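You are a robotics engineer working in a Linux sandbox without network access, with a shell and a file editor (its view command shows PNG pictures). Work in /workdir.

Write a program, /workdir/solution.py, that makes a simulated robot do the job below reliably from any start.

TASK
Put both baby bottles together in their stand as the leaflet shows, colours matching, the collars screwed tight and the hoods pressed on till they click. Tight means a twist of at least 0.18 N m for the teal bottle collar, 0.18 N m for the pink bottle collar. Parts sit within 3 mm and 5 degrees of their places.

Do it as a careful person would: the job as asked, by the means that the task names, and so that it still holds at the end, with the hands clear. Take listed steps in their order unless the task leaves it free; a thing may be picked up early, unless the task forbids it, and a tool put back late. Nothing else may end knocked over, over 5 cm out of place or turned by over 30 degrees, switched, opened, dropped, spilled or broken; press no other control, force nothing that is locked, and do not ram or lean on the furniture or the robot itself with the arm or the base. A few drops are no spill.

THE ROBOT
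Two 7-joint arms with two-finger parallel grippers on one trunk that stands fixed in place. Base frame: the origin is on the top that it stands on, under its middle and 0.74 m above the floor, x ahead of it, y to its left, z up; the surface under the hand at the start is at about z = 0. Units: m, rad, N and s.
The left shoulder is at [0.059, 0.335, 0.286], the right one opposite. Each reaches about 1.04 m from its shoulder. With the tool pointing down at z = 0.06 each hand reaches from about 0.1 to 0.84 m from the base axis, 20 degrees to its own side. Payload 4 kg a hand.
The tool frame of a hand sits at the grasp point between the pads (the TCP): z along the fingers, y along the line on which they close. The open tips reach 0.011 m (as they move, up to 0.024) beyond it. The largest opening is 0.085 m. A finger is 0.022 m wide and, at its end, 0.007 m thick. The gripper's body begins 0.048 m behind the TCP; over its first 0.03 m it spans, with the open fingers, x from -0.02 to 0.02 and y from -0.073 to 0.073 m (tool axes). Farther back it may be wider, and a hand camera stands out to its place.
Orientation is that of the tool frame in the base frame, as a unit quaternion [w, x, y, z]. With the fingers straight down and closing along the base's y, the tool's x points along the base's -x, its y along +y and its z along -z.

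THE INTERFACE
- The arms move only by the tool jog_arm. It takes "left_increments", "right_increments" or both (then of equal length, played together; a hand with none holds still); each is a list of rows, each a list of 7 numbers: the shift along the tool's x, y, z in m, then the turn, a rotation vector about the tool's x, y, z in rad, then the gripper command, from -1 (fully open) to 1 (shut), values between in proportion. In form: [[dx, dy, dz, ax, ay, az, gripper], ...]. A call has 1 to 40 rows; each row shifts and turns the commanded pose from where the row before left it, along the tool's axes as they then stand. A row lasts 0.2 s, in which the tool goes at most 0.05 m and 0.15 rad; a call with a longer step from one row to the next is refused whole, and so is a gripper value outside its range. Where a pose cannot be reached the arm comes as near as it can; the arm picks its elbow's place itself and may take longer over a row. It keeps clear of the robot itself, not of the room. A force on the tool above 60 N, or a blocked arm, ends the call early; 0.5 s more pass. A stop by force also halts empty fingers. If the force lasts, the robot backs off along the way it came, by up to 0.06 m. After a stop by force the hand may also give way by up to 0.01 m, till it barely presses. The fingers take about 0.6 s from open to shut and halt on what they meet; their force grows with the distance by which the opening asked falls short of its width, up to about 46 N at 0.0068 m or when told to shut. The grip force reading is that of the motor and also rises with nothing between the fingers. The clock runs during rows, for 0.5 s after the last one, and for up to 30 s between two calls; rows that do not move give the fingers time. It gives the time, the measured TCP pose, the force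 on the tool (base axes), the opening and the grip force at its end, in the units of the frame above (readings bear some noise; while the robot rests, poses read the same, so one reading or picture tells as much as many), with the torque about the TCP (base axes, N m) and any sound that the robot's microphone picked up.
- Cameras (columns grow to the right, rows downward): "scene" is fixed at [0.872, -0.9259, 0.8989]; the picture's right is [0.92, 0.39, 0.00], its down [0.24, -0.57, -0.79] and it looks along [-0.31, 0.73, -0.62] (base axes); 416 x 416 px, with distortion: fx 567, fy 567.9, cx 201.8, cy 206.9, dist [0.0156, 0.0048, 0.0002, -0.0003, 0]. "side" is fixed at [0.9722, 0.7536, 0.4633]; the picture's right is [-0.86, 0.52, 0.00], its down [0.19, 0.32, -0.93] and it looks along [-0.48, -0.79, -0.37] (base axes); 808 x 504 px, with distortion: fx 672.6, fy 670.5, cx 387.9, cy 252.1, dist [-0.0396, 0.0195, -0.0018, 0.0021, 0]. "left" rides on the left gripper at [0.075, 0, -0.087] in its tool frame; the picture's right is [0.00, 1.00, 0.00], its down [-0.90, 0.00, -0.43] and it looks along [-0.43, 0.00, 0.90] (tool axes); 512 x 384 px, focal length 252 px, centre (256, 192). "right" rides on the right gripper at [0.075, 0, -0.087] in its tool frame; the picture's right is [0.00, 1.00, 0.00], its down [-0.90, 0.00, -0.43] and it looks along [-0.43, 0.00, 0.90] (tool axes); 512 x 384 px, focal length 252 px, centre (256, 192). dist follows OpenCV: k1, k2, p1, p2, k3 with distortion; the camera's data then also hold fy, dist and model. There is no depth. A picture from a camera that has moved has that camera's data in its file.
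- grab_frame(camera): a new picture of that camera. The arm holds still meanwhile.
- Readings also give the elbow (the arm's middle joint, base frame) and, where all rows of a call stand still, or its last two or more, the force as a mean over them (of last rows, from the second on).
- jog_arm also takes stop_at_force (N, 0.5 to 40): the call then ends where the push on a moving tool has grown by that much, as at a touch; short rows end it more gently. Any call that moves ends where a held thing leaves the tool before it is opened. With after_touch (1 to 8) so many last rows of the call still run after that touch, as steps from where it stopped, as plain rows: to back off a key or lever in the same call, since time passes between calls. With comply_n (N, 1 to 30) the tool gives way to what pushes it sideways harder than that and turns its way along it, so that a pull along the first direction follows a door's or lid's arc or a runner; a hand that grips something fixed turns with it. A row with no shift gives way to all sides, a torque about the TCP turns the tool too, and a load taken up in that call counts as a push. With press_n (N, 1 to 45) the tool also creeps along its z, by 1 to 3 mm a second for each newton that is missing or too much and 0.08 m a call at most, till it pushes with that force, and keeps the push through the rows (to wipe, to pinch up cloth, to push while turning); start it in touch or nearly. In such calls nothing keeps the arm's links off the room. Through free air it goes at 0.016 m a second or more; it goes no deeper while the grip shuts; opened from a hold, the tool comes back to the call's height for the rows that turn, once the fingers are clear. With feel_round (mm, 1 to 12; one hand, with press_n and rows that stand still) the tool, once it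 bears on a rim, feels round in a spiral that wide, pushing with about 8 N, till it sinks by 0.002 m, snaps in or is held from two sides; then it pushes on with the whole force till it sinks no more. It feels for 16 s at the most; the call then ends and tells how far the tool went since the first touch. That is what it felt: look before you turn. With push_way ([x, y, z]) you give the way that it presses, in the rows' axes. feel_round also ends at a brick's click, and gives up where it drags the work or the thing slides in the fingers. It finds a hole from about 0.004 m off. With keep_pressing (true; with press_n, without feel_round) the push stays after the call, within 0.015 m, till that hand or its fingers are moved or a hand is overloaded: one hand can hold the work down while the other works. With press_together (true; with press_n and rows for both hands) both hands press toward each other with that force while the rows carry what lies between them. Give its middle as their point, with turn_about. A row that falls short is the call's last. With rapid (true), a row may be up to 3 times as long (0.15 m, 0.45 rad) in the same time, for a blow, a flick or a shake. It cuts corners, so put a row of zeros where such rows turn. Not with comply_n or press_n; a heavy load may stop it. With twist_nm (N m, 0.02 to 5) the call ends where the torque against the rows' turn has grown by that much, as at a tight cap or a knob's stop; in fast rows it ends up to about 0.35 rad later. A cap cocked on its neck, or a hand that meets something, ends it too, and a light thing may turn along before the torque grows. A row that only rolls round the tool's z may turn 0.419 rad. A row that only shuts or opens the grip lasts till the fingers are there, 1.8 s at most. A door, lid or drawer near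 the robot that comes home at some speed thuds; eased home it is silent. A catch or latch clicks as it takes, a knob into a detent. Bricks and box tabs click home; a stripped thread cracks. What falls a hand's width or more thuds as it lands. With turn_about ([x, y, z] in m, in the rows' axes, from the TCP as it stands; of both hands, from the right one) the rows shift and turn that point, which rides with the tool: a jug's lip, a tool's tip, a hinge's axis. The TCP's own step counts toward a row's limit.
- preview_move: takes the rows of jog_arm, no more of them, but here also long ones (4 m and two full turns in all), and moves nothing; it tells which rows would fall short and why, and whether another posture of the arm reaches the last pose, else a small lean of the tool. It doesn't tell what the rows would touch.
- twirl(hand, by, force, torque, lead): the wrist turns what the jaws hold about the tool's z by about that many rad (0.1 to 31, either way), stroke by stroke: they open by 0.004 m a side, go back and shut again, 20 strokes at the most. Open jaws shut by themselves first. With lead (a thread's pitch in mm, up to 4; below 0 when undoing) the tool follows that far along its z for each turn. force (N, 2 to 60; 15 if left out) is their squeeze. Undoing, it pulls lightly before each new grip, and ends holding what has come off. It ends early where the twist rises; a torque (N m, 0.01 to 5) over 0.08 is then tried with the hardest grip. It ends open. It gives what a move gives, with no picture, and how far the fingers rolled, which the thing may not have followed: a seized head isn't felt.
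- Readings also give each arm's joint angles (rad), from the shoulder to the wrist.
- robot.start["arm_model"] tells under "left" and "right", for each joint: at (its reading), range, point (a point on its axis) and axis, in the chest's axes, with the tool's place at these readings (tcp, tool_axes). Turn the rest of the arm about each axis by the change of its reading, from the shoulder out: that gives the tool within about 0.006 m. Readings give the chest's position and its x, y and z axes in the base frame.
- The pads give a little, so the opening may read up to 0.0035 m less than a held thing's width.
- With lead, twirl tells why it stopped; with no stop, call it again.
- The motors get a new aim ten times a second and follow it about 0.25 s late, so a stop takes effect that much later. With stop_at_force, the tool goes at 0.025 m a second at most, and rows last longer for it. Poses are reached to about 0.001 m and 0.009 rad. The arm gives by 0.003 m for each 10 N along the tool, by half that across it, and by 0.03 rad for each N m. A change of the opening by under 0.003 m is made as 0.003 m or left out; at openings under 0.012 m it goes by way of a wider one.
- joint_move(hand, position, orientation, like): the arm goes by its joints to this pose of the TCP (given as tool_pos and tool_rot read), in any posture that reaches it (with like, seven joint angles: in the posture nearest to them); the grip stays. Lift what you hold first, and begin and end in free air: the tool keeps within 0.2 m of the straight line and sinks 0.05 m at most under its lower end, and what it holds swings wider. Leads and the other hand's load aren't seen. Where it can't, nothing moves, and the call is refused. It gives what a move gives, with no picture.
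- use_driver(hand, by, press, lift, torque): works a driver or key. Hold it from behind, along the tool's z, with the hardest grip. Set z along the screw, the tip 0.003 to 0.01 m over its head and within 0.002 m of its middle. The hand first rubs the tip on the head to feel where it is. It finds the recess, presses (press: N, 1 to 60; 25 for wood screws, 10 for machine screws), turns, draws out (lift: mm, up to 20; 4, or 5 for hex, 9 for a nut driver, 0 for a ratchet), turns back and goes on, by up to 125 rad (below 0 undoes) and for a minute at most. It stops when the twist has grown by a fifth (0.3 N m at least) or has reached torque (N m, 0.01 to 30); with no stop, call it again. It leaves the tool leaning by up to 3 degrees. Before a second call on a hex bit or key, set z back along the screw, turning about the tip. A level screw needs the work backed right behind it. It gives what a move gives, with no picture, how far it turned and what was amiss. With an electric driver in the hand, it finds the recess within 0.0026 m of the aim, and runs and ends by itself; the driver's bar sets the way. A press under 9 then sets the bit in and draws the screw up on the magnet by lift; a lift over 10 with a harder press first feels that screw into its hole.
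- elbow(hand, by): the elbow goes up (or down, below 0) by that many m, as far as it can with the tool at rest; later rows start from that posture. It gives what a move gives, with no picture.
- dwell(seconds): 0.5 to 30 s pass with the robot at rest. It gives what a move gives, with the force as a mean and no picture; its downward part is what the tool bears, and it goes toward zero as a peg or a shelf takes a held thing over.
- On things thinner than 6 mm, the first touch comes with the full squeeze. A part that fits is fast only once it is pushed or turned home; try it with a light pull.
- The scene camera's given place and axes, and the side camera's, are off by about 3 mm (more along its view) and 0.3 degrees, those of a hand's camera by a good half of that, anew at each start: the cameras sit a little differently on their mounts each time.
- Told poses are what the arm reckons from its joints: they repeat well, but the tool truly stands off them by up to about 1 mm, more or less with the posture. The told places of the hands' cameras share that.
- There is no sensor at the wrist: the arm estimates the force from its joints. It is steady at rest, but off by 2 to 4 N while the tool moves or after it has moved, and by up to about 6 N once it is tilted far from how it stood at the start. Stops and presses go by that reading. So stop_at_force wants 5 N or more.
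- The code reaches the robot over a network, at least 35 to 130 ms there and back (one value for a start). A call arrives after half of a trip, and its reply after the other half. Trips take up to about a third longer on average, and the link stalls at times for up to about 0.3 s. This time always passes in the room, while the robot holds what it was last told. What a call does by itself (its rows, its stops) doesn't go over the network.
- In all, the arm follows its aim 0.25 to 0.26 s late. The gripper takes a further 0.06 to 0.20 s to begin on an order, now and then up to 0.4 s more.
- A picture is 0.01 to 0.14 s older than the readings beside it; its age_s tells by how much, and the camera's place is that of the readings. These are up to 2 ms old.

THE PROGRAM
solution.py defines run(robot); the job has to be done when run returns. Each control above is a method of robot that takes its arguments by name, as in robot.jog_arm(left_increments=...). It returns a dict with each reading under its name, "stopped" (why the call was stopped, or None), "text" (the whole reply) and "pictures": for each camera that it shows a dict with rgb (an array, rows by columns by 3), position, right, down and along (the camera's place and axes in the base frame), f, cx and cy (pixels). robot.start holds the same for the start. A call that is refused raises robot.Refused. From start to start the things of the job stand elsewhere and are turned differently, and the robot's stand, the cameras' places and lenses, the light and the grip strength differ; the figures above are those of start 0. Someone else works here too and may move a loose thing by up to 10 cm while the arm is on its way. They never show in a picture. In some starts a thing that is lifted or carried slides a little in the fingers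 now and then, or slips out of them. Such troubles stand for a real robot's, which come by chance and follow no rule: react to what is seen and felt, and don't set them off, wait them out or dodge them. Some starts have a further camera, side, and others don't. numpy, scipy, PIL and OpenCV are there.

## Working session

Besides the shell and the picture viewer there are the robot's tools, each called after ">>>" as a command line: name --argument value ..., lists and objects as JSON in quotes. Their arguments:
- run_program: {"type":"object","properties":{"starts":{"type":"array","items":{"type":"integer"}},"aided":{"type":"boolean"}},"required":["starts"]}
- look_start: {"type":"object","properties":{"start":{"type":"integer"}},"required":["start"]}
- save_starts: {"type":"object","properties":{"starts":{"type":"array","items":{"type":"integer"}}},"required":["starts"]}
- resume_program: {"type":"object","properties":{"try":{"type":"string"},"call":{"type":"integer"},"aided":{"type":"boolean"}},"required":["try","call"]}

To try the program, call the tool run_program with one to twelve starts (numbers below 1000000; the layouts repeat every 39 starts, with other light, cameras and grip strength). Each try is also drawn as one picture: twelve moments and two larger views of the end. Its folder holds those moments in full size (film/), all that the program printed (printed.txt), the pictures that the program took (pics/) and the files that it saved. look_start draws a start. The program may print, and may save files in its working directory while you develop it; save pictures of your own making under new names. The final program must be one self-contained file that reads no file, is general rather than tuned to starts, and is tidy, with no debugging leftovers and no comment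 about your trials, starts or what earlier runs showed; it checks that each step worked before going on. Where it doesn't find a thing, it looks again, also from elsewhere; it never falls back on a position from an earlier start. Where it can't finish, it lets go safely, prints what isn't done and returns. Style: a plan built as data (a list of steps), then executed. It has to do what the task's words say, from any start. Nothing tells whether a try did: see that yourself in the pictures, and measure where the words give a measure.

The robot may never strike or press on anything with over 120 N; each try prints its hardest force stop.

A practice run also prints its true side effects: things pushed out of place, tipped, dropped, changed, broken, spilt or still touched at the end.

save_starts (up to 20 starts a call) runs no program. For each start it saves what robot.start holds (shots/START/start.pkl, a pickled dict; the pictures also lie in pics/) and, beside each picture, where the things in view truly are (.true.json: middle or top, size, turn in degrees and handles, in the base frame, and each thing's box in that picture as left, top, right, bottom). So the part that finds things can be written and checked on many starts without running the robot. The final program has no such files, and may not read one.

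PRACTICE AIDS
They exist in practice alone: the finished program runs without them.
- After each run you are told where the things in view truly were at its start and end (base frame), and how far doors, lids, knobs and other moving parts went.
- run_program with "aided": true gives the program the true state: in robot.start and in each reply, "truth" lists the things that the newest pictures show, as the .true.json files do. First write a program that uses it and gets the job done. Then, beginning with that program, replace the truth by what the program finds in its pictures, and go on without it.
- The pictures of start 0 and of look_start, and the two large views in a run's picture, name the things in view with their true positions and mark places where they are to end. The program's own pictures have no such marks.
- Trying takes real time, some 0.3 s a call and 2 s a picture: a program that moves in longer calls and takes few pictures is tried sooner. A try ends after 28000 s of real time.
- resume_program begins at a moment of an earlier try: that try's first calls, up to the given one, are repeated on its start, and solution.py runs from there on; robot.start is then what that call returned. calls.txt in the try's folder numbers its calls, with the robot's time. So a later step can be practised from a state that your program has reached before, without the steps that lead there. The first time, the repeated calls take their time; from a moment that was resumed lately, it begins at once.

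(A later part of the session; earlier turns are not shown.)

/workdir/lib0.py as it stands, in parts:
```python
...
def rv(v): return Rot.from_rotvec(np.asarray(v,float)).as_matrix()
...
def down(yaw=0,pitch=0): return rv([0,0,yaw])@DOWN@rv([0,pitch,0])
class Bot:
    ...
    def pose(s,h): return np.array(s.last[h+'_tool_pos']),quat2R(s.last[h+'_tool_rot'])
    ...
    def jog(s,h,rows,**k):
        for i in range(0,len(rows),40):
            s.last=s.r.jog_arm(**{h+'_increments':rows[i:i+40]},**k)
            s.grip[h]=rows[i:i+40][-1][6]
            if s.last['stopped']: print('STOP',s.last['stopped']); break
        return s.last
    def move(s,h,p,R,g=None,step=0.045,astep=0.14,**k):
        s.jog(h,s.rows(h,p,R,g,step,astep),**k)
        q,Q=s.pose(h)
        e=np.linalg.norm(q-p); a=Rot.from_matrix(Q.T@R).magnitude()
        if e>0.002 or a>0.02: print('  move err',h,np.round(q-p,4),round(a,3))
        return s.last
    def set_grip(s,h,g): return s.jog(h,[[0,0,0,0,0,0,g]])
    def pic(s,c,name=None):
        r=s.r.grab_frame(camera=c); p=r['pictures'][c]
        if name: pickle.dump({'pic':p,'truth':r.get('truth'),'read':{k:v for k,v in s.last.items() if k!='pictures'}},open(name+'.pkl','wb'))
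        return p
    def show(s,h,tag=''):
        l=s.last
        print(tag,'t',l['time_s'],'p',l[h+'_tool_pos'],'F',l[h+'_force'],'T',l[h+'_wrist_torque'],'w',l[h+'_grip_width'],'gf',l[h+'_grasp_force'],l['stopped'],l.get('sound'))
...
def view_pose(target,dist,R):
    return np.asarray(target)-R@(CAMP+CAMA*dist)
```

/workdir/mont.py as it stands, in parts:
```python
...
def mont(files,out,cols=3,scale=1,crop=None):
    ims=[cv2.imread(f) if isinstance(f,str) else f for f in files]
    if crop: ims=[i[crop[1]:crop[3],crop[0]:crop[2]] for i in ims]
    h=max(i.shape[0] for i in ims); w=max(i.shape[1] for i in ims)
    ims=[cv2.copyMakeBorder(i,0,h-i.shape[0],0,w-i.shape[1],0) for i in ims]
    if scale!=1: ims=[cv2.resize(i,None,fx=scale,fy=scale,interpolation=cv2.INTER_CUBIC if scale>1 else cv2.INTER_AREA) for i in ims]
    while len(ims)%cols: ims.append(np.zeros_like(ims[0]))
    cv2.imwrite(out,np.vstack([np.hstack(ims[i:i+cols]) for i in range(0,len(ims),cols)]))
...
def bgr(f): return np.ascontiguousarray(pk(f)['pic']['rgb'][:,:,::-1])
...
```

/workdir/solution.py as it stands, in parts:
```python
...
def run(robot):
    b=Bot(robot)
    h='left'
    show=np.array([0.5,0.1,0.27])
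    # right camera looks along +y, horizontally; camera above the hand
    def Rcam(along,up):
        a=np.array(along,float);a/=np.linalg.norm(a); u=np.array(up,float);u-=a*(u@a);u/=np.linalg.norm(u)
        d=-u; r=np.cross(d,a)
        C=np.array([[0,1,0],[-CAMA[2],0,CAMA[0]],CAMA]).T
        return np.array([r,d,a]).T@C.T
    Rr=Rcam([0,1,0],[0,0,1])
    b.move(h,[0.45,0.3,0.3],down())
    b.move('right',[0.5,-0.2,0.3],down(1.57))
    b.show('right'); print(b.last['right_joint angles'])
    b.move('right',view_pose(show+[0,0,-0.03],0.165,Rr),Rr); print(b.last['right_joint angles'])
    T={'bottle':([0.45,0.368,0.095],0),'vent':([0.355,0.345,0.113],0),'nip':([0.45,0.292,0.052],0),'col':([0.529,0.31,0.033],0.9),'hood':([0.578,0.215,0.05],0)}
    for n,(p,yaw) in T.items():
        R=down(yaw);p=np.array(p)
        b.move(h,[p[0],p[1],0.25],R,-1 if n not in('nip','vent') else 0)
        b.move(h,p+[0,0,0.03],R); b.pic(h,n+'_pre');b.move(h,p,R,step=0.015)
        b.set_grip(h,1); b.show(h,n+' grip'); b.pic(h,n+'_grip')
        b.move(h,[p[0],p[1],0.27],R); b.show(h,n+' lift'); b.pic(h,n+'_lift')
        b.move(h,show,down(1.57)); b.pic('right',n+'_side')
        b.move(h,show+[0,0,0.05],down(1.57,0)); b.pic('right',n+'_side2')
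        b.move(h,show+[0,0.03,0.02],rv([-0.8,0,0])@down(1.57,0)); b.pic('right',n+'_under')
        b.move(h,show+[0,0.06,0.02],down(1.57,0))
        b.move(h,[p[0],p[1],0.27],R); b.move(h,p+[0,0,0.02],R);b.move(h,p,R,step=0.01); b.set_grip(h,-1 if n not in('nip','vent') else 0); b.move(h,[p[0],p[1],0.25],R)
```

View /workdir/tmp/a.png

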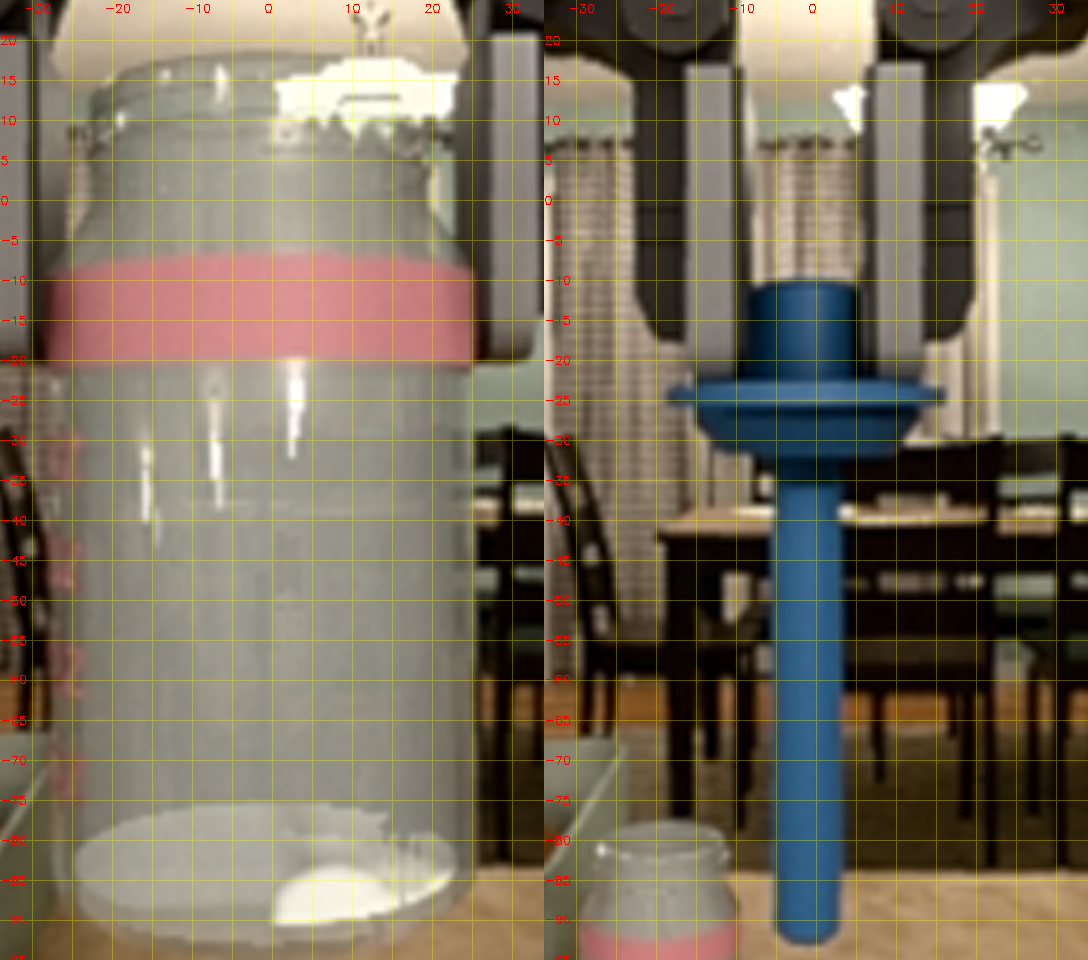

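View /workdir/tmp/b.png

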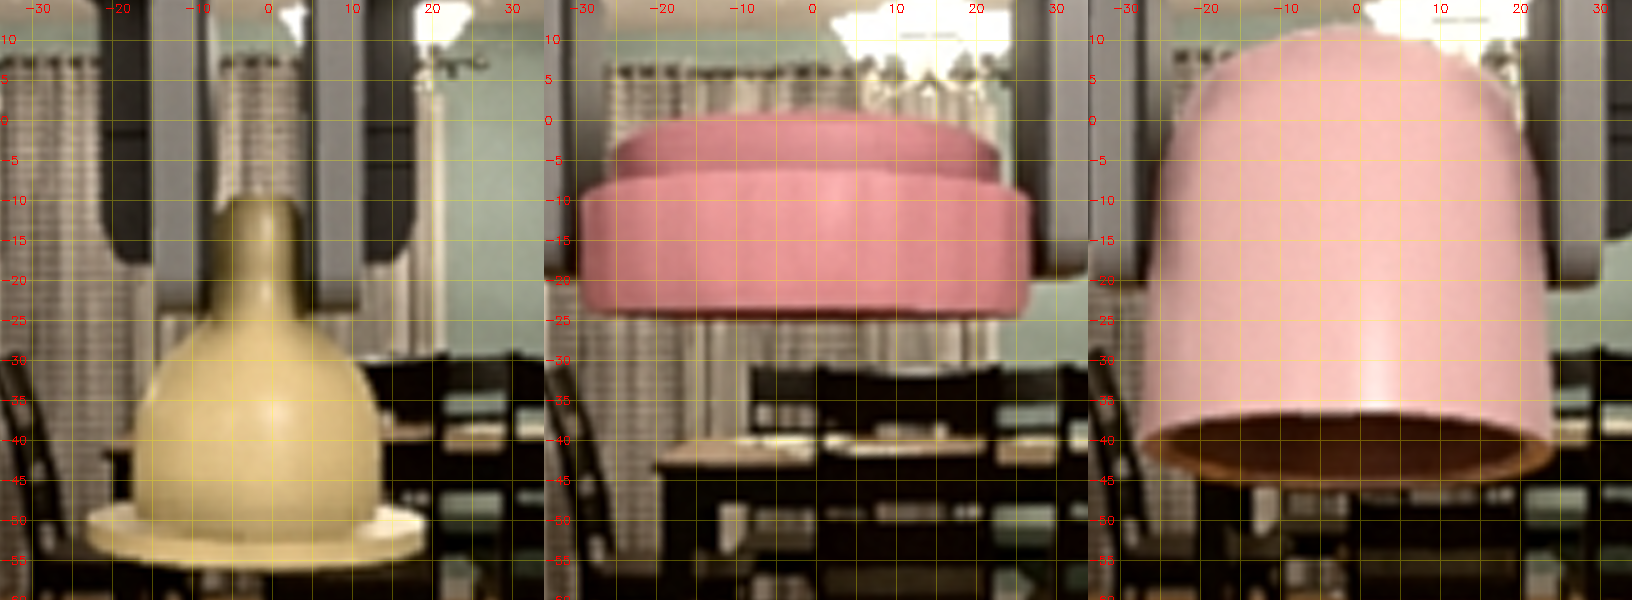

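```bash
cd /workdir
cat > exp3.py <<'EOF'
def tr(r,name,near=None):
    L=[t for t in r['truth'] if t['name']==name]
    if near is not None: L.sort(key=lambda t:np.linalg.norm(np.array(t['centre'][:2])-near[:2]))
    return L[0] if L else None
def gw(w): return float(np.clip(1-2*w/0.085,-1,1))
def Rcam(along,up):
    a=np.array(along,float);a/=np.linalg.norm(a); u=np.array(up,float);u-=a*(u@a);u/=np.linalg.norm(u)
    d=-u; r=np.cross(d,a)
    C=np.array([[0,1,0],[-CAMA[2],0,CAMA[0]],CAMA]).T
    return np.array([r,d,a]).T@C.T
def txt(r): print('   |',' ; '.join(l for l in r['text'].split('\n') if not any(l.startswith(k) for k in('right_','left_','chest','time'))))
def run(robot):
    b=Bot(robot)
    h='left'
    hole=np.array([0.457-0.055*.7071,0.046+0.055*.7071,0])
    b.move(h,[0.45,0.3,0.3],down())
    Rr=Rcam([-0.6,0.75,-0.3],[0,0,1])
    Rr=Rcam([0.1,0.9,-0.3],[0,0,1])
    b.move('right',[0.4,-0.2,0.3],down(0.9))
    b.move('right',view_pose(hole+[0,0,0.11],0.24,Rr),Rr); print(b.last['right_joint angles'])
    def rep(tag):
        r=robot.grab_frame(camera='right')
        pickle.dump({'pic':r['pictures']['right'],'read':b.last},open(tag+'.pkl','wb'))
        print('  ',tag,[(t['name'],t['centre'],t['yaw'],t['tilt'],t['foot_top_z']) for t in r['truth'] if 'yaw' in t and np.linalg.norm(np.array(t['centre'][:2])-hole[:2])<0.06])
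    T={'bottle':([0.45,0.368,0.092],0,-1,1,0.094),'vent':([0.355,0.345,0.116],0,0,gw(0.012),0.135),'nip':([0.45,0.292,0.037],0,-0.3,gw(0.026),0.14),'col':([0.529,0.31,0.033],0.9,-1,1,0.125)}
    for n,(p,yaw,op,cl,zz) in T.items():
        R=down(yaw);p=np.array(p)
        b.move(h,[p[0],p[1],0.22],R,op)
        b.move(h,p+[0,0,0.03],R); b.move(h,p,R,step=0.015)
        b.set_grip(h,cl); b.show(h,n+' grip')
        b.move(h,[p[0],p[1],0.23],R); b.pic(h,n+'_lift')
        R=down(0)
        b.move(h,hole+[0,0,0.23],R)
        b.move(h,hole+[0,0,zz+0.032],R,step=0.02); b.move(h,hole+[0,0,zz+0.032],R);b.pic(h,n+'_over'); rep(n+'_overS')
        r=b.move(h,hole+[0,0,zz-0.02],R,step=0.003,stop_at_force=6); b.show(h,n+' set'); txt(r); rep(n+'_set')
        if n=='col': break
        b.set_grip(h,op); b.move(h,hole+[0,0,0.22],R); rep(n+'_free');b.pic(h,n+'_after')
    for i in range(3):
        r=robot.twirl(hand=h,by=6.0,force=30,torque=0.25,lead=3); b.last=r; b.show(h,'twirl'); txt(r); rep('tw%d'%i)
    b.grip[h]=-1
    b.set_grip(h,-1); b.move(h,hole+[0,0,0.22],b.pose(h)[1]); rep('end')
EOF
cat lib0.py exp3.py > solution.py
```

```text
(no output)
```

>>> run_program --starts '[0]' --aided true

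```text
start 0: the program ran to its end; ended at 180 s after 76 calls; force stops 0; side effects: none; picture: runs/005_start0/film.png
truly, at the start (base frame, m): bottle stand middle [0.457, 0.046, 0.015], turned 135.0 degrees; teal baby bottle middle [0.359, -0.176, 0.058], turned -18.0 degrees; bottle vent middle [0.371, -0.316, 0.063], turned 85.0 degrees; bottle nipple middle [0.445, -0.157, 0.026], turned 178.0 degrees; pink baby bottle middle [0.45, 0.368, 0.058], turned -179.0 degrees; bottle vent middle [0.355, 0.345, 0.063], turned 90.0 degrees; bottle nipple middle [0.45, 0.292, 0.03], turned 95.0 degrees; teal bottle collar middle [0.529, -0.183, 0.02], turned 151.0 degrees; teal bottle hood middle [0.58, -0.281, 0.034], turned -124.0 degrees; pink bottle collar middle [0.529, 0.31, 0.02], turned 170.0 degrees; pink bottle hood middle [0.578, 0.215, 0.031], turned -131.0 degrees; right bottle parts board middle [0.439, 0.295, 0.041], turned 90.0 degrees; baby bottle leaflet middle [0.185, -0.025, 0.133], turned 89.0 degrees; left bottle parts board middle [0.46, -0.273, 0.041], turned 85.0 degrees; small laundry bin middle [0.295, 0.535, 0.038], turned 90.0 degrees; orange t-shirt middle [0.283, 0.542, 0.033], its own corners (two of the hem, then the upper outer ends) [[0.338, 0.573, 0.006], [0.327, 0.507, 0.006], [0.302, 0.458, 0.008], [0.255, 0.566, 0.005]], the middle of its top edge [0.283, 0.48, 0.031], 21% lying open
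truly, at the end (base frame, m): bottle stand middle [0.457, 0.046, 0.015], turned 135.0 degrees; teal baby bottle middle [0.346, -0.166, 0.058], turned -18.0 degrees; bottle vent middle [0.359, -0.305, 0.063], turned 83.0 degrees; bottle nipple middle [0.44, -0.151, 0.027], turned 168.0 degrees; pink baby bottle middle [0.417, 0.085, 0.056], turned 84.0 degrees; bottle vent middle [0.418, 0.085, 0.08], turned -13.0 degrees; bottle nipple middle [0.417, 0.085, 0.128], turned -3.0 degrees; teal bottle collar middle [0.522, -0.178, 0.02], turned 149.0 degrees; teal bottle hood middle [0.57, -0.277, 0.034], turned -125.0 degrees; pink bottle collar middle [0.417, 0.085, 0.108], turned 167.0 degrees; pink bottle hood middle [0.578, 0.215, 0.031], turned -131.0 degrees; baby bottle leaflet middle [0.185, -0.025, 0.133], turned 89.0 degrees; left bottle parts board middle [0.449, -0.265, 0.041], turned 83.0 degrees; right bottle parts board middle [0.439, 0.295, 0.041], turned 90.0 degrees
ol got None
   | left joints allow a turn about the tool's z of: [1.571, -6.283] ; stops so far: 1 ; stopped in row 13 (left hand): the force on the tool changed by as much as was asked; the commanded pose now lies on the row's line, as far along as the tool got
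   col_set [('bottle stand', [0.457, 0.046, 0.015], 135.0, 0, [0.0, 0.03]), ('pink baby bottle', [0.417, 0.085, 0.059], -178.0, 1, [0.009, 0.108]), ('bottle vent', [0.418, 0.085, 0.082], 86.0, 1, [0.041, 0.123]), ('bottle nipple', [0.419, 0.085, 0.131], 96.0, 1, [0.109, 0.152]), ('pink bottle collar', [0.418, 0.085, 0.113], 119.0, 1, [0.102, 0.124])]
twirl t 111.7 p [0.4169, 0.0855, 0.1258] F [0.1, -0.7, 0.8] T [-0.08, -0.04, 0.13] w 0.0688 gf 0.2 None None
   | stops so far: 1 ; fingers rolled: 6.004 ; strokes: 3
   tw0 [('bottle stand', [0.457, 0.046, 0.015], 135.0, 0, [0.0, 0.03]), ('pink baby bottle', [0.417, 0.085, 0.056], -84.0, 0, [0.007, 0.105]), ('bottle vent', [0.418, 0.084, 0.08], 179.0, 0, [0.039, 0.12]), ('bottle nipple', [0.418, 0.085, 0.128], -171.0, 0, [0.107, 0.149]), ('pink bottle collar', [0.417, 0.085, 0.11], 135.0, 0, [0.099, 0.12])]
twirl t 144.2 p [0.4175, 0.0853, 0.1246] F [-0.6, -0.4, 1.6] T [-0.13, -0.14, 0.03] w 0.0688 gf 0.1 None None
   | stops so far: 1 ; fingers rolled: 6.004 ; strokes: 4
   tw1 [('bottle stand', [0.457, 0.046, 0.015], 135.0, 0, [0.0, 0.03]), ('pink baby bottle', [0.418, 0.086, 0.056], -7.0, 0, [0.007, 0.105]), ('bottle vent', [0.418, 0.086, 0.08], -104.0, 0, [0.039, 0.12]), ('bottle nipple', [0.418, 0.086, 0.128], -94.0, 0, [0.107, 0.149]), ('pink bottle collar', [0.418, 0.086, 0.109], 151.0, 0, [0.098, 0.119])]
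twirl t 176.8 p [0.4158, 0.085, 0.124] F [0.2, 0.1, 2.7] T [-0.11, 0.15, 0.2] w 0.0688 gf 0.0 None None
   | stops so far: 1 ; fingers rolled: 6.004 ; strokes: 4
   tw2 [('bottle stand', [0.457, 0.046, 0.015], 135.0, 0, [0.0, 0.03]), ('pink baby bottle', [0.417, 0.085, 0.056], 84.0, 0, [0.007, 0.105]), ('bottle vent', [0.418, 0.085, 0.08], -13.0, 0, [0.039, 0.12]), ('bottle nipple', [0.417, 0.085, 0.128], -3.0, 0, [0.107, 0.149]), ('pink bottle collar', [0.417, 0.085, 0.108], 167.0, 0, [0.098, 0.119])]
   end [('bottle stand', [0.457, 0.046, 0.015], 135.0, 0, [0.0, 0.03]), ('pink baby bottle', [0.417, 0.085, 0.056], 84.0, 0, [0.007, 0.105]), ('bottle vent', [0.418, 0.085, 0.08], -13.0, 0, [0.039, 0.12]), ('bottle nipple', [0.417, 0.085, 0.128], -3.0, 0, [0.107, 0.149]), ('pink bottle collar', [0.417, 0.085, 0.108], 167.0, 0, [0.098, 0.119])]
```

```bash
cd /workdir && head -32 runs/005_start0/printed.txt | cut -c1-330; python3 -c "
from mont import *
N=['bottle','vent','nip','col']
mont([bgr(f'runs/005_start0/{k}.pkl') for k in ['bottle_set','vent_set','nip_set','nip_free','col_overS','col_set','tw0','tw1','tw2','end']],'tmp/a.png',5,2,(176,90,336,300))
"
```

```text
STOP stopped in row 20 (right hand): the arm was blocked (forearm on something outside); the commanded pose is now the measured one
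  move err right [ 0.0003 -0.0065  0.0096] 0.121
[-0.915, 1.895, -1.152, 2.046, -0.276, 0.422, 2.438]
bottle grip t 13.5 p [0.45, 0.3681, 0.0927] F [1.0, -0.7, 2.5] T [-0.13, 0.09, 0.23] w 0.052 gf 45.6 None None
   bottle_overS [('bottle stand', [0.457, 0.046, 0.015], 135.0, 0, [0.0, 0.03]), ('pink baby bottle', [0.418, 0.086, 0.091], -179.0, 1, [0.042, 0.141])]
STOP stopped in row 15 (left hand): the force on the tool changed by as much as was asked; the commanded pose now lies on the row's line, as far along as the tool got
  move err left [-0.0007 -0.0006  0.0168] 0.003
bottle set t 23.2 p [0.4174, 0.0843, 0.0908] F [1.6, -1.6, 1.8] T [0.34, 0.14, 0.31] w 0.052 gf 45.6 stopped in row 15 (left hand): the force on the tool changed by as much as was asked; the commanded pose now lies on the row's line, as far along as the tool got None
   | left joints allow a turn about the tool's z of: [1.571, -6.283] ; stops so far: 1 ; stopped in row 15 (left hand): the force on the tool changed by as much as was asked; the commanded pose now lies on the row's line, as far along as the tool got
   bottle_set [('bottle stand', [0.457, 0.046, 0.015], 135.0, 0, [0.0, 0.03]), ('pink baby bottle', [0.417, 0.085, 0.056], -179.0, 0, [0.007, 0.105])]
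   bottle_free [('bottle stand', [0.457, 0.046, 0.015], 135.0, 0, [0.0, 0.03]), ('pink baby bottle', [0.417, 0.085, 0.056], -179.0, 0, [0.007, 0.105])]
vent grip t 32.8 p [0.355, 0.3449, 0.1161] F [0.8, -1.4, 2.3] T [0.11, 0.19, 0.11] w 0.0159 gf 20.6 None None
   vent_overS [('bottle stand', [0.457, 0.046, 0.015], 135.0, 0, [0.0, 0.03]), ('pink baby bottle', [0.417, 0.085, 0.056], -179.0, 0, [0.007, 0.105]), ('bottle vent', [0.418, 0.085, 0.113], 89.0, 0, [0.072, 0.153])]
STOP stopped in row 13 (left hand): the force on the tool changed by as much as was asked; the commanded pose now lies on the row's line, as far along as the tool got
  move err left [-0.0001 -0.0006  0.0183] 0.003
vent set t 42.9 p [0.418, 0.0843, 0.1333] F [-0.5, -0.4, 3.2] T [-0.04, -0.25, 0.28] w 0.0159 gf 20.9 stopped in row 13 (left hand): the force on the tool changed by as much as was asked; the commanded pose now lies on the row's line, as far along as the tool got None
   | left joints allow a turn about the tool's z of: [1.571, -6.283] ; stops so far: 1 ; stopped in row 13 (left hand): the force on the tool changed by as much as was asked; the commanded pose now lies on the row's line, as far along as the tool got
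   vent_set [('bottle stand', [0.457, 0.046, 0.015], 135.0, 0, [0.0, 0.03]), ('pink baby bottle', [0.417, 0.085, 0.056], -179.0, 0, [0.007, 0.105]), ('bottle vent', [0.418, 0.084, 0.08], 89.0, 0, [0.039, 0.12])]
   vent_free [('bottle stand', [0.457, 0.046, 0.015], 135.0, 0, [0.0, 0.03]), ('pink baby bottle', [0.417, 0.085, 0.056], -179.0, 0, [0.007, 0.105]), ('bottle vent', [0.418, 0.084, 0.08], 89.0, 0, [0.039, 0.12])]
nip grip t 50.9 p [0.4502, 0.292, 0.0383] F [2.2, -0.7, 3.2] T [0.11, 0.53, 0.07] w 0.03 gf 17.6 None None
   nip_overS [('bottle stand', [0.457, 0.046, 0.015], 135.0, 0, [0.0, 0.03]), ('pink baby bottle', [0.417, 0.085, 0.056], -179.0, 0, [0.007, 0.105]), ('bottle vent', [0.418, 0.084, 0.08], 89.0, 0, [0.039, 0.12]), ('bottle nipple', [0.419, 0.085, 0.164], 95.0, 0, [0.143, 0.185])]
STOP stopped in row 12 (left hand): the force on the tool changed by as much as was asked; the commanded pose now lies on the row's line, as far along as the tool got
  move err left [ 0.0003 -0.0003  0.0263] 0.002
nip set t 59.3 p [0.4184, 0.0846, 0.1463] F [2.1, -0.7, 1.1] T [-0.07, 0.41, 0.12] w 0.03 gf 17.3 stopped in row 12 (left hand): the force on the tool changed by as much as was asked; the commanded pose now lies on the row's line, as far along as the tool got None
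   | left joints allow a turn about the tool's z of: [1.571, -6.283] ; stops so far: 1 ; stopped in row 12 (left hand): the force on the tool changed by as much as was asked; the commanded pose now lies on the row's line, as far along as the tool got
   nip_set [('bottle stand', [0.457, 0.046, 0.015], 135.0, 0, [0.0, 0.03]), ('pink baby bottle', [0.417, 0.085, 0.056], -179.0, 0, [0.007, 0.105]), ('bottle vent', [0.418, 0.085, 0.08], 89.0, 0, [0.039, 0.12]), ('bottle nipple', [0.419, 0.085, 0.138], 95.0, 1, [0.117, 0.159])]
   nip_free [('bottle stand', [0.457, 0.046, 0.015], 135.0, 0, [0.0, 0.03]), ('pink baby bottle', [0.417, 0.085, 0.056], -179.0, 0, [0.007, 0.105]), ('bottle vent', [0.418, 0.085, 0.08], 89.0, 0, [0.039, 0.12]), ('bottle nipple', [0.418, 0.085, 0.128], 96.0, 0, [0.107, 0.149])]
col grip t 69.3 p [0.5286, 0.3102, 0.0331] F [0.6, -1.5, 2.0] T [0.08, 0.23, 0.02] w 0.0548 gf 45.7 None None
   col_overS [('bottle stand', [0.457, 0.046, 0.015], 135.0, 0, [0.0, 0.03]), ('pink baby bottle', [0.417, 0.085, 0.056], -179.0, 0, [0.007, 0.105]), ('bottle vent', [0.418, 0.085, 0.08], 89.0, 0, [0.039, 0.12]), ('bottle nipple', [0.418, 0.085, 0.128], 96.0, 0, [0.107, 0.149]), ('pink bottle collar', [0.419, 0.086, 0.144], 119.
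STOP stopped in row 13 (left hand): the force on the tool changed by as much as was asked; the commanded pose now lies on the row's line, as far along as the tool got
  move err left [ 0.0005 -0.0002  0.0213] 0.006
col set t 80.0 p [0.4186, 0.0847, 0.1263] F [-0.5, -1.8, 0.5] T [0.22, -0.03, 0.21] w 0.0548 gf 46.0 stopped in row 13 (left hand): the force on the tool changed by as much as was asked; the commanded pose now lies on the row's line, as far along as the tool got None
```

View /workdir/tmp/a.png

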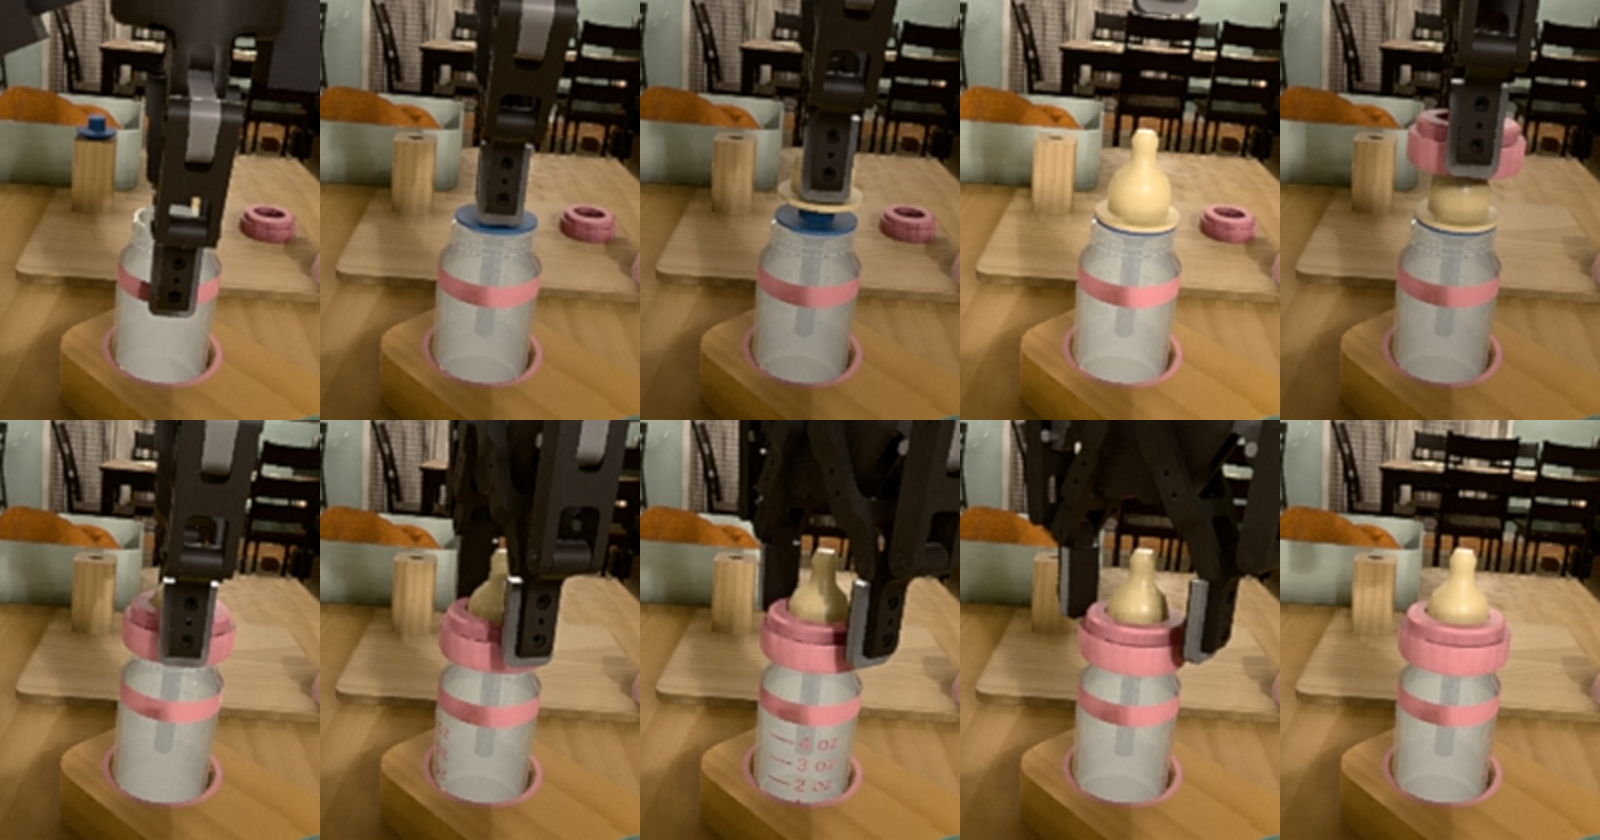

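View /workdir/runs/005_start0/film.png

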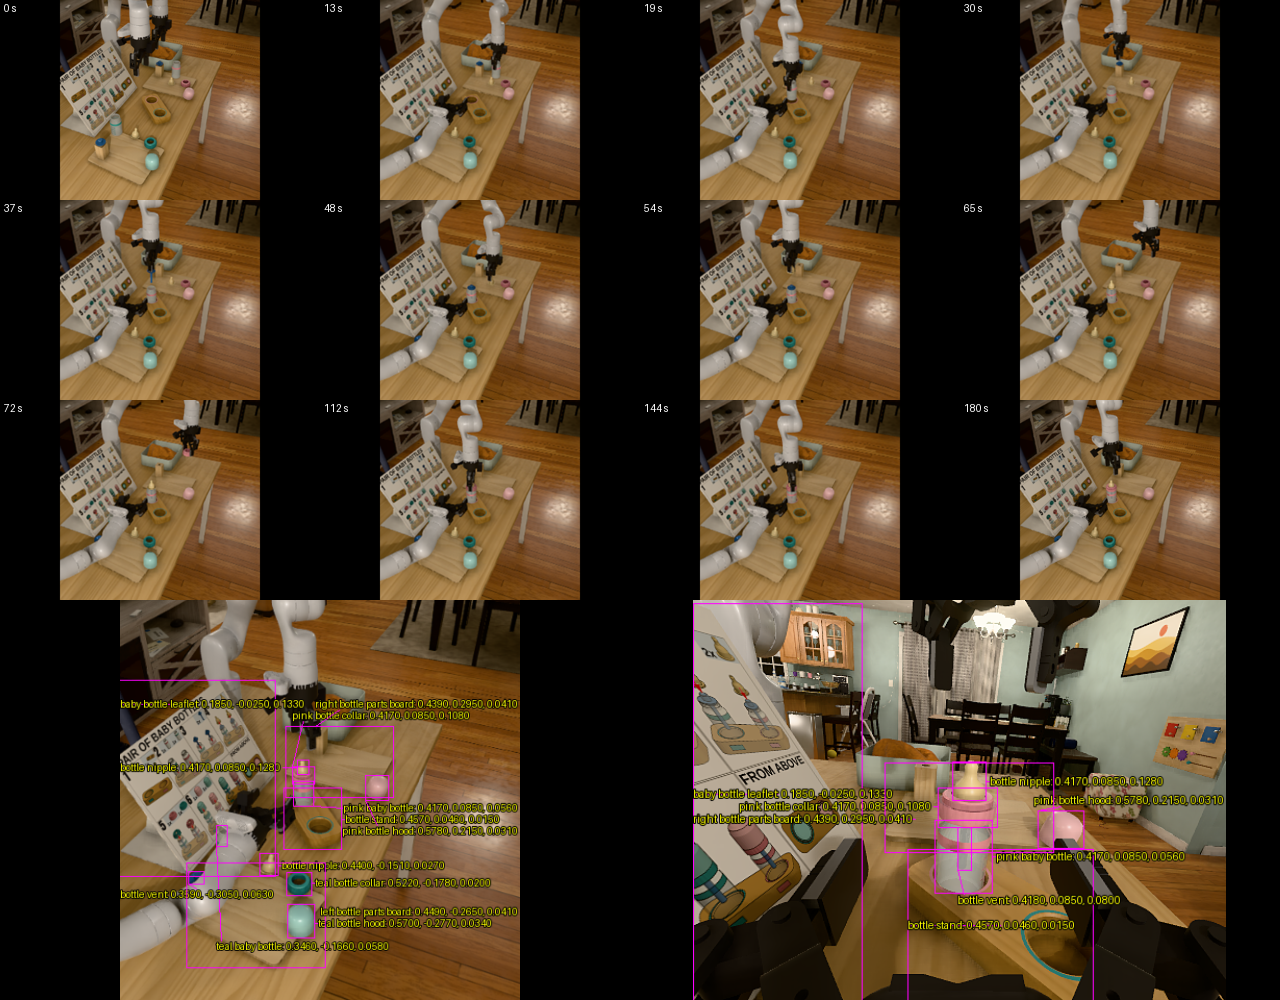

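```bash
cd /workdir
tail -22 runs/005_start0/calls.txt | head -14; cat > exp4.py <<'EOF'
def txt(r): return ' ; '.join(l for l in r['text'].split('\n') if not any(l.startswith(k) for k in('right_','left_','chest','time','stops so','left joints')))
def run(robot):
    b=Bot(robot); h='left'; b.grip[h]=1
    hole=np.array([0.457-0.055*.7071,0.046+0.055*.7071,0])
    def st(tag):
        r=robot.grab_frame(camera='right'); T={t['name']:t for t in r['truth'] if 'yaw' in t and np.linalg.norm(np.array(t['centre'][:2])-hole[:2])<0.06}
        B,C,S=T['pink baby bottle'],T['pink bottle collar'],T['bottle stand']; l=b.last
        print(tag,'t%.0f'%l['time_s'],'z',l[h+'_tool_pos'][2],'Fz',l[h+'_force'][2],'Tz',l[h+'_wrist_torque'][2],'j7',l[h+'_joint angles'][6],'B',B['yaw'],B['foot_top_z'][0],'C',C['yaw'],C['foot_top_z'][0],'rel',(C['yaw']-B['yaw'])%360,'S',S['yaw'],txt(l))
    st('0')
    b.set_grip(h,-0.7); st('open')
    for k in range(4):
        b.move(h,hole+[0,0,0.1205-0.0018*k],b.pose(h)[1])
        b.jog(h,[[0,0,0,0,0,-0.4,-0.7]]*(10)); b.move(h,hole+[0,0,0.1205-0.0018*k],b.pose(h)[1]); b.set_grip(h,1); st('grip')
        for i in range(8):
            b.jog(h,[[0,0,0,0,0,0.1,1]]*5,press_n=20); st(' turn')
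        b.set_grip(h,-0.7); st('open')
EOF
cat lib0.py exp4.py > solution.py
```

```text
55 64.6 s jog_arm
56 66.7 s jog_arm
57 67.7 s jog_arm
58 69.3 s jog_arm
59 71.7 s jog_arm
60 71.7 s grab_frame
61 73.8 s jog_arm
62 76.0 s jog_arm
63 76.7 s jog_arm
64 76.8 s grab_frame
65 76.9 s grab_frame
66 80.0 s jog_arm
67 80.0 s grab_frame
68 111.7 s twirl
```

>>> resume_program --try "005_start0" --call 66 --aided true

```text
start 0: the program ran to its end; ended at 169 s after 95 calls; force stops 0; side effects: none; picture: runs/006_start0/film.png
truly, at the start (base frame, m): bottle stand middle [0.457, 0.046, 0.015], turned 135.0 degrees; teal baby bottle middle [0.359, -0.176, 0.058], turned -18.0 degrees; bottle vent middle [0.371, -0.316, 0.063], turned 85.0 degrees; bottle nipple middle [0.445, -0.157, 0.026], turned 178.0 degrees; pink baby bottle middle [0.45, 0.368, 0.058], turned -179.0 degrees; bottle vent middle [0.355, 0.345, 0.063], turned 90.0 degrees; bottle nipple middle [0.45, 0.292, 0.03], turned 95.0 degrees; teal bottle collar middle [0.529, -0.183, 0.02], turned 151.0 degrees; teal bottle hood middle [0.58, -0.281, 0.034], turned -124.0 degrees; pink bottle collar middle [0.529, 0.31, 0.02], turned 170.0 degrees; pink bottle hood middle [0.578, 0.215, 0.031], turned -131.0 degrees; right bottle parts board middle [0.439, 0.295, 0.041], turned 90.0 degrees; baby bottle leaflet middle [0.185, -0.025, 0.133], turned 89.0 degrees; left bottle parts board middle [0.46, -0.273, 0.041], turned 85.0 degrees; small laundry bin middle [0.295, 0.535, 0.038], turned 90.0 degrees; orange t-shirt middle [0.283, 0.542, 0.033], its own corners (two of the hem, then the upper outer ends) [[0.338, 0.573, 0.006], [0.327, 0.507, 0.006], [0.302, 0.458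, 0.008], [0.255, 0.566, 0.005]], the middle of its top edge [0.283, 0.48, 0.031], 21% lying open
truly, at the end (base frame, m): bottle stand middle [0.457, 0.046, 0.015], turned 135.0 degrees; teal baby bottle middle [0.346, -0.166, 0.058], turned -18.0 degrees; bottle vent middle [0.359, -0.305, 0.063], turned 83.0 degrees; bottle nipple middle [0.44, -0.151, 0.027], turned 168.0 degrees; pink baby bottle middle [0.419, 0.085, 0.056], turned -171.0 degrees; bottle vent middle [0.418, 0.085, 0.079], turned 92.0 degrees; bottle nipple middle [0.418, 0.085, 0.128], turned 100.0 degrees; teal bottle collar middle [0.522, -0.178, 0.02], turned 149.0 degrees; teal bottle hood middle [0.57, -0.277, 0.034], turned -125.0 degrees; pink bottle collar middle [0.419, 0.085, 0.104], turned -63.0 degrees; pink bottle hood middle [0.578, 0.215, 0.031], turned -131.0 degrees; baby bottle leaflet middle [0.185, -0.025, 0.133], turned 89.0 degrees; right bottle parts board middle [0.439, 0.295, 0.041], turned 90.0 degrees; left bottle parts board middle [0.449, -0.265, 0.041], turned 83.0 degrees
 168.0 0.096 rel 351.0 S 135.0 
 turn t117 z 0.117 Fz 18.7 Tz 0.01 j7 1.29 B 177.0 0.007 C 140.0 0.096 rel 323.0 S 135.0 
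 turn t119 z 0.1168 Fz 20.4 Tz 0.13 j7 1.689 B 176.0 0.007 C 111.0 0.096 rel 295.0 S 135.0 
 turn t120 z 0.1165 Fz 20.2 Tz -0.06 j7 2.079 B 176.0 0.007 C 82.0 0.095 rel 266.0 S 135.0 
 turn t122 z 0.1162 Fz 19.0 Tz 0.0 j7 2.468 B 176.0 0.007 C 54.0 0.095 rel 238.0 S 135.0 
 turn t124 z 0.1158 Fz 19.2 Tz 0.02 j7 2.855 B 175.0 0.007 C 25.0 0.095 rel 210.0 S 135.0 
open t126 z 0.1159 Fz 0.7 Tz -0.04 j7 2.854 B 175.0 0.007 C 25.0 0.095 rel 210.0 S 135.0 
  move err left [-0.0014  0.0008 -0.0095] 0.002
grip t133 z 0.1176 Fz 1.3 Tz -0.02 j7 -0.482 B 175.0 0.007 C 25.0 0.095 rel 210.0 S 135.0 
 turn t135 z 0.1161 Fz 20.7 Tz -0.03 j7 -0.045 B 175.0 0.007 C -3.0 0.094 rel 182.0 S 135.0 
 turn t136 z 0.1158 Fz 19.7 Tz 0.08 j7 0.386 B 174.0 0.007 C -32.0 0.094 rel 154.0 S 135.0 
 turn t138 z 0.1155 Fz 17.6 Tz 0.18 j7 0.803 B 174.0 0.007 C -61.0 0.094 rel 125.0 S 135.0 
 turn t139 z 0.113 Fz 15.9 Tz 0.05 j7 1.203 B 167.0 0.007 C -81.0 0.094 rel 112.0 S 135.0 
 turn t141 z 0.113 Fz 19.8 Tz 0.2 j7 1.593 B 140.0 0.007 C -109.0 0.094 rel 111.0 S 135.0 
 turn t143 z 0.113 Fz 20.0 Tz 0.16 j7 1.986 B 112.0 0.007 C -138.0 0.094 rel 110.0 S 135.0 
 turn t144 z 0.1131 Fz 20.5 Tz 0.39 j7 2.374 B 84.0 0.007 C -167.0 0.094 rel 109.0 S 135.0 
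 turn t146 z 0.1131 Fz 19.4 Tz 0.24 j7 2.763 B 55.0 0.007 C 165.0 0.094 rel 110.0 S 135.0 
open t147 z 0.1132 Fz 1.4 Tz -0.12 j7 2.761 B 55.0 0.007 C 165.0 0.094 rel 110.0 S 135.0 
  move err left [-0.0007  0.0004 -0.0086] 0.002
grip t155 z 0.1158 Fz 2.2 Tz -0.2 j7 -0.445 B 55.0 0.007 C 165.0 0.094 rel 110.0 S 135.0 
 turn t156 z 0.1154 Fz 20.8 Tz 0.12 j7 -0.003 B 28.0 0.007 C 137.0 0.094 rel 109.0 S 135.0 
 turn t158 z 0.1152 Fz 21.5 Tz 0.32 j7 0.435 B 0.0 0.007 C 108.0 0.094 rel 108.0 S 135.0 
 turn t160 z 0.1151 Fz 18.7 Tz 0.32 j7 0.869 B -29.0 0.007 C 80.0 0.094 rel 109.0 S 135.0 
 turn t161 z 0.1148 Fz 20.1 Tz 0.4 j7 1.278 B -57.0 0.007 C 51.0 0.094 rel 108.0 S 135.0 
 turn t163 z 0.1147 Fz 17.9 Tz 0.41 j7 1.679 B -85.0 0.007 C 23.0 0.094 rel 108.0 S 135.0 
 turn t165 z 0.1145 Fz 20.8 Tz 0.38 j7 2.066 B -114.0 0.007 C -6.0 0.094 rel 108.0 S 135.0 
 turn t166 z 0.1145 Fz 20.0 Tz 0.51 j7 2.454 B -142.0 0.007 C -35.0 0.094 rel 107.0 S 135.0 
 turn t168 z 0.1144 Fz 18.7 Tz 0.33 j7 2.841 B -171.0 0.007 C -63.0 0.094 rel 108.0 S 135.0 
open t169 z 0.1145 Fz 0.4 Tz 0.0 j7 2.841 B -171.0 0.007 C -63.0 0.094 rel 108.0 S 135.0
```

```bash
cd /workdir && head -14 runs/006_start0/printed.txt; cat > exp5.py <<'EOF'
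def txt(r): return ' ; '.join(l for l in r['text'].split('\n') if not any(l.startswith(k) for k in('right_','left_','chest','time','stops so','left joints')))
def run(robot):
    b=Bot(robot); h='left'; b.grip[h]=1
    hole=np.array([0.457-0.055*.7071,0.046+0.055*.7071,0])
    def st(tag,full=False):
        r=robot.grab_frame(camera='right'); T={t['name']:t for t in r['truth'] if 'yaw' in t and np.linalg.norm(np.array(t['centre'][:2])-hole[:2])<0.06}
        B,C,S=T['pink baby bottle'],T['pink bottle collar'],T['bottle stand']; l=b.last
        print(tag,'z',l[h+'_tool_pos'][2],'Fz',l[h+'_force'][2],'Tz',l[h+'_wrist_torque'][2],'w',l[h+'_grip_width'],'B',B['yaw'],'C',C['foot_top_z'][0],'rel',(C['yaw']-B['yaw'])%360,'S',S['yaw'],txt(l),(T['pink bottle hood']['foot_top_z'],T['pink bottle hood']['tilt']) if 'pink bottle hood' in T else '')
        pickle.dump({'pic':r['pictures']['right'],'read':b.last},open(tag.strip()+'.pkl','wb'))
    b.grip[h]=-0.7
    b.move(h,hole+[0,0,0.16],b.pose(h)[1])
    for F in (25,32,40):
        b.jog(h,[[0,0,0,0,0,-0.4,-0.7]]*(8)); b.move(h,hole+[0,0,0.12],b.pose(h)[1]); b.move(h,hole+[0,0,0.115],b.pose(h)[1]); b.set_grip(h,1); st('grip')
        for i in range(4):
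            b.jog(h,[[0,0,0,0,0,0.08,1]]*10,press_n=F); st(' turn%d'%F)
        b.jog(h,[[0,0,0,0,0,0,1]]*3); st(' rest')
        b.jog(h,[[0,0,-0.0003*F,0,0,0,1]]); st(' up')
        b.set_grip(h,-0.7); st('open')
        b.jog(h,[[0,0,0,0,0,0,-0.7]]*2); st('open2')
        b.move(h,hole+[0,0,0.16],b.pose(h)[1])
    b.move(h,hole+[0,0,0.22],down()); b.pic(h,'collar_done')
    R=rv(np.array([0.5,0.5,0])*0)@down(0.8)
    p=np.array([0.578,0.215,0.045])
    b.move(h,[p[0],p[1],0.22],R,-1);b.move(h,p+[0,0,0.05],R);b.move(h,p,R,step=0.01); b.set_grip(h,1); b.show(h,'hood')
    b.move(h,[p[0],p[1],0.22],R); b.pic(h,'hood_lift');b.move(h,hole+[0,0,0.22],down()); b.move(h,hole+[0,0,0.17],down()); st('over')
    b.move(h,hole+[0,0,0.13],down(),step=0.003,stop_at_force=6); st('touch')
    for F in (8,14,20,26,32,40):
        b.jog(h,[[0,0,0,0,0,0,1]]*6,press_n=F); st('press%d'%F)
    b.jog(h,[[0,0,-0.01,0,0,0,1]]); b.set_grip(h,-1); st('open'); b.move(h,hole+[0,0,0.22],down()); st('end'); b.pic(h,'hood_done')
EOF
cat lib0.py exp5.py > solution.py
```

```text
0 t80 z 0.1265 Fz 0.5 Tz 0.21 j7 2.039 B -178.0 0.009 C 119.0 0.102 rel 297.0 S 135.0 stopped in row 13 (left hand): the force on the tool changed by as much as was asked; the commanded pose now lies on the row's line, as far along as the tool got
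open t81 z 0.1266 Fz 1.0 Tz 0.21 j7 2.039 B -179.0 0.007 C 118.0 0.1 rel 297.0 S 135.0 
grip t88 z 0.1209 Fz 0.9 Tz 0.19 j7 -0.581 B -179.0 0.007 C 118.0 0.1 rel 297.0 S 135.0 
 turn t90 z 0.1202 Fz 21.7 Tz 0.03 j7 -0.15 B -179.0 0.007 C 90.0 0.099 rel 269.0 S 135.0 
 turn t92 z 0.1199 Fz 17.9 Tz 0.13 j7 0.262 B -180.0 0.007 C 62.0 0.099 rel 242.0 S 135.0 
 turn t93 z 0.1194 Fz 19.3 Tz 0.06 j7 0.665 B 180.0 0.007 C 33.0 0.099 rel 213.0 S 135.0 
 turn t95 z 0.119 Fz 19.8 Tz 0.02 j7 1.063 B 179.0 0.007 C 4.0 0.098 rel 185.0 S 135.0 
 turn t97 z 0.1187 Fz 18.1 Tz -0.05 j7 1.456 B 179.0 0.007 C -24.0 0.098 rel 157.0 S 135.0 
 turn t98 z 0.117 Fz 21.1 Tz 0.0 j7 1.841 B 179.0 0.007 C -49.0 0.098 rel 132.0 S 135.0 
 turn t100 z 0.1168 Fz 18.6 Tz 0.17 j7 2.238 B 178.0 0.007 C -78.0 0.097 rel 104.0 S 135.0 
 turn t102 z 0.1164 Fz 19.0 Tz 0.0 j7 2.63 B 178.0 0.007 C -106.0 0.097 rel 76.0 S 135.0 
open t104 z 0.1167 Fz 2.5 Tz 0.05 j7 2.628 B 178.0 0.007 C -106.0 0.098 rel 76.0 S 135.0 
  move err left [-0.0005  0.0016 -0.0086] 0.002
grip t111 z 0.1188 Fz 0.7 Tz -0.15 j7 -0.435 B 178.0 0.007 C -106.0 0.097 rel 76.0 S 135.0 
```

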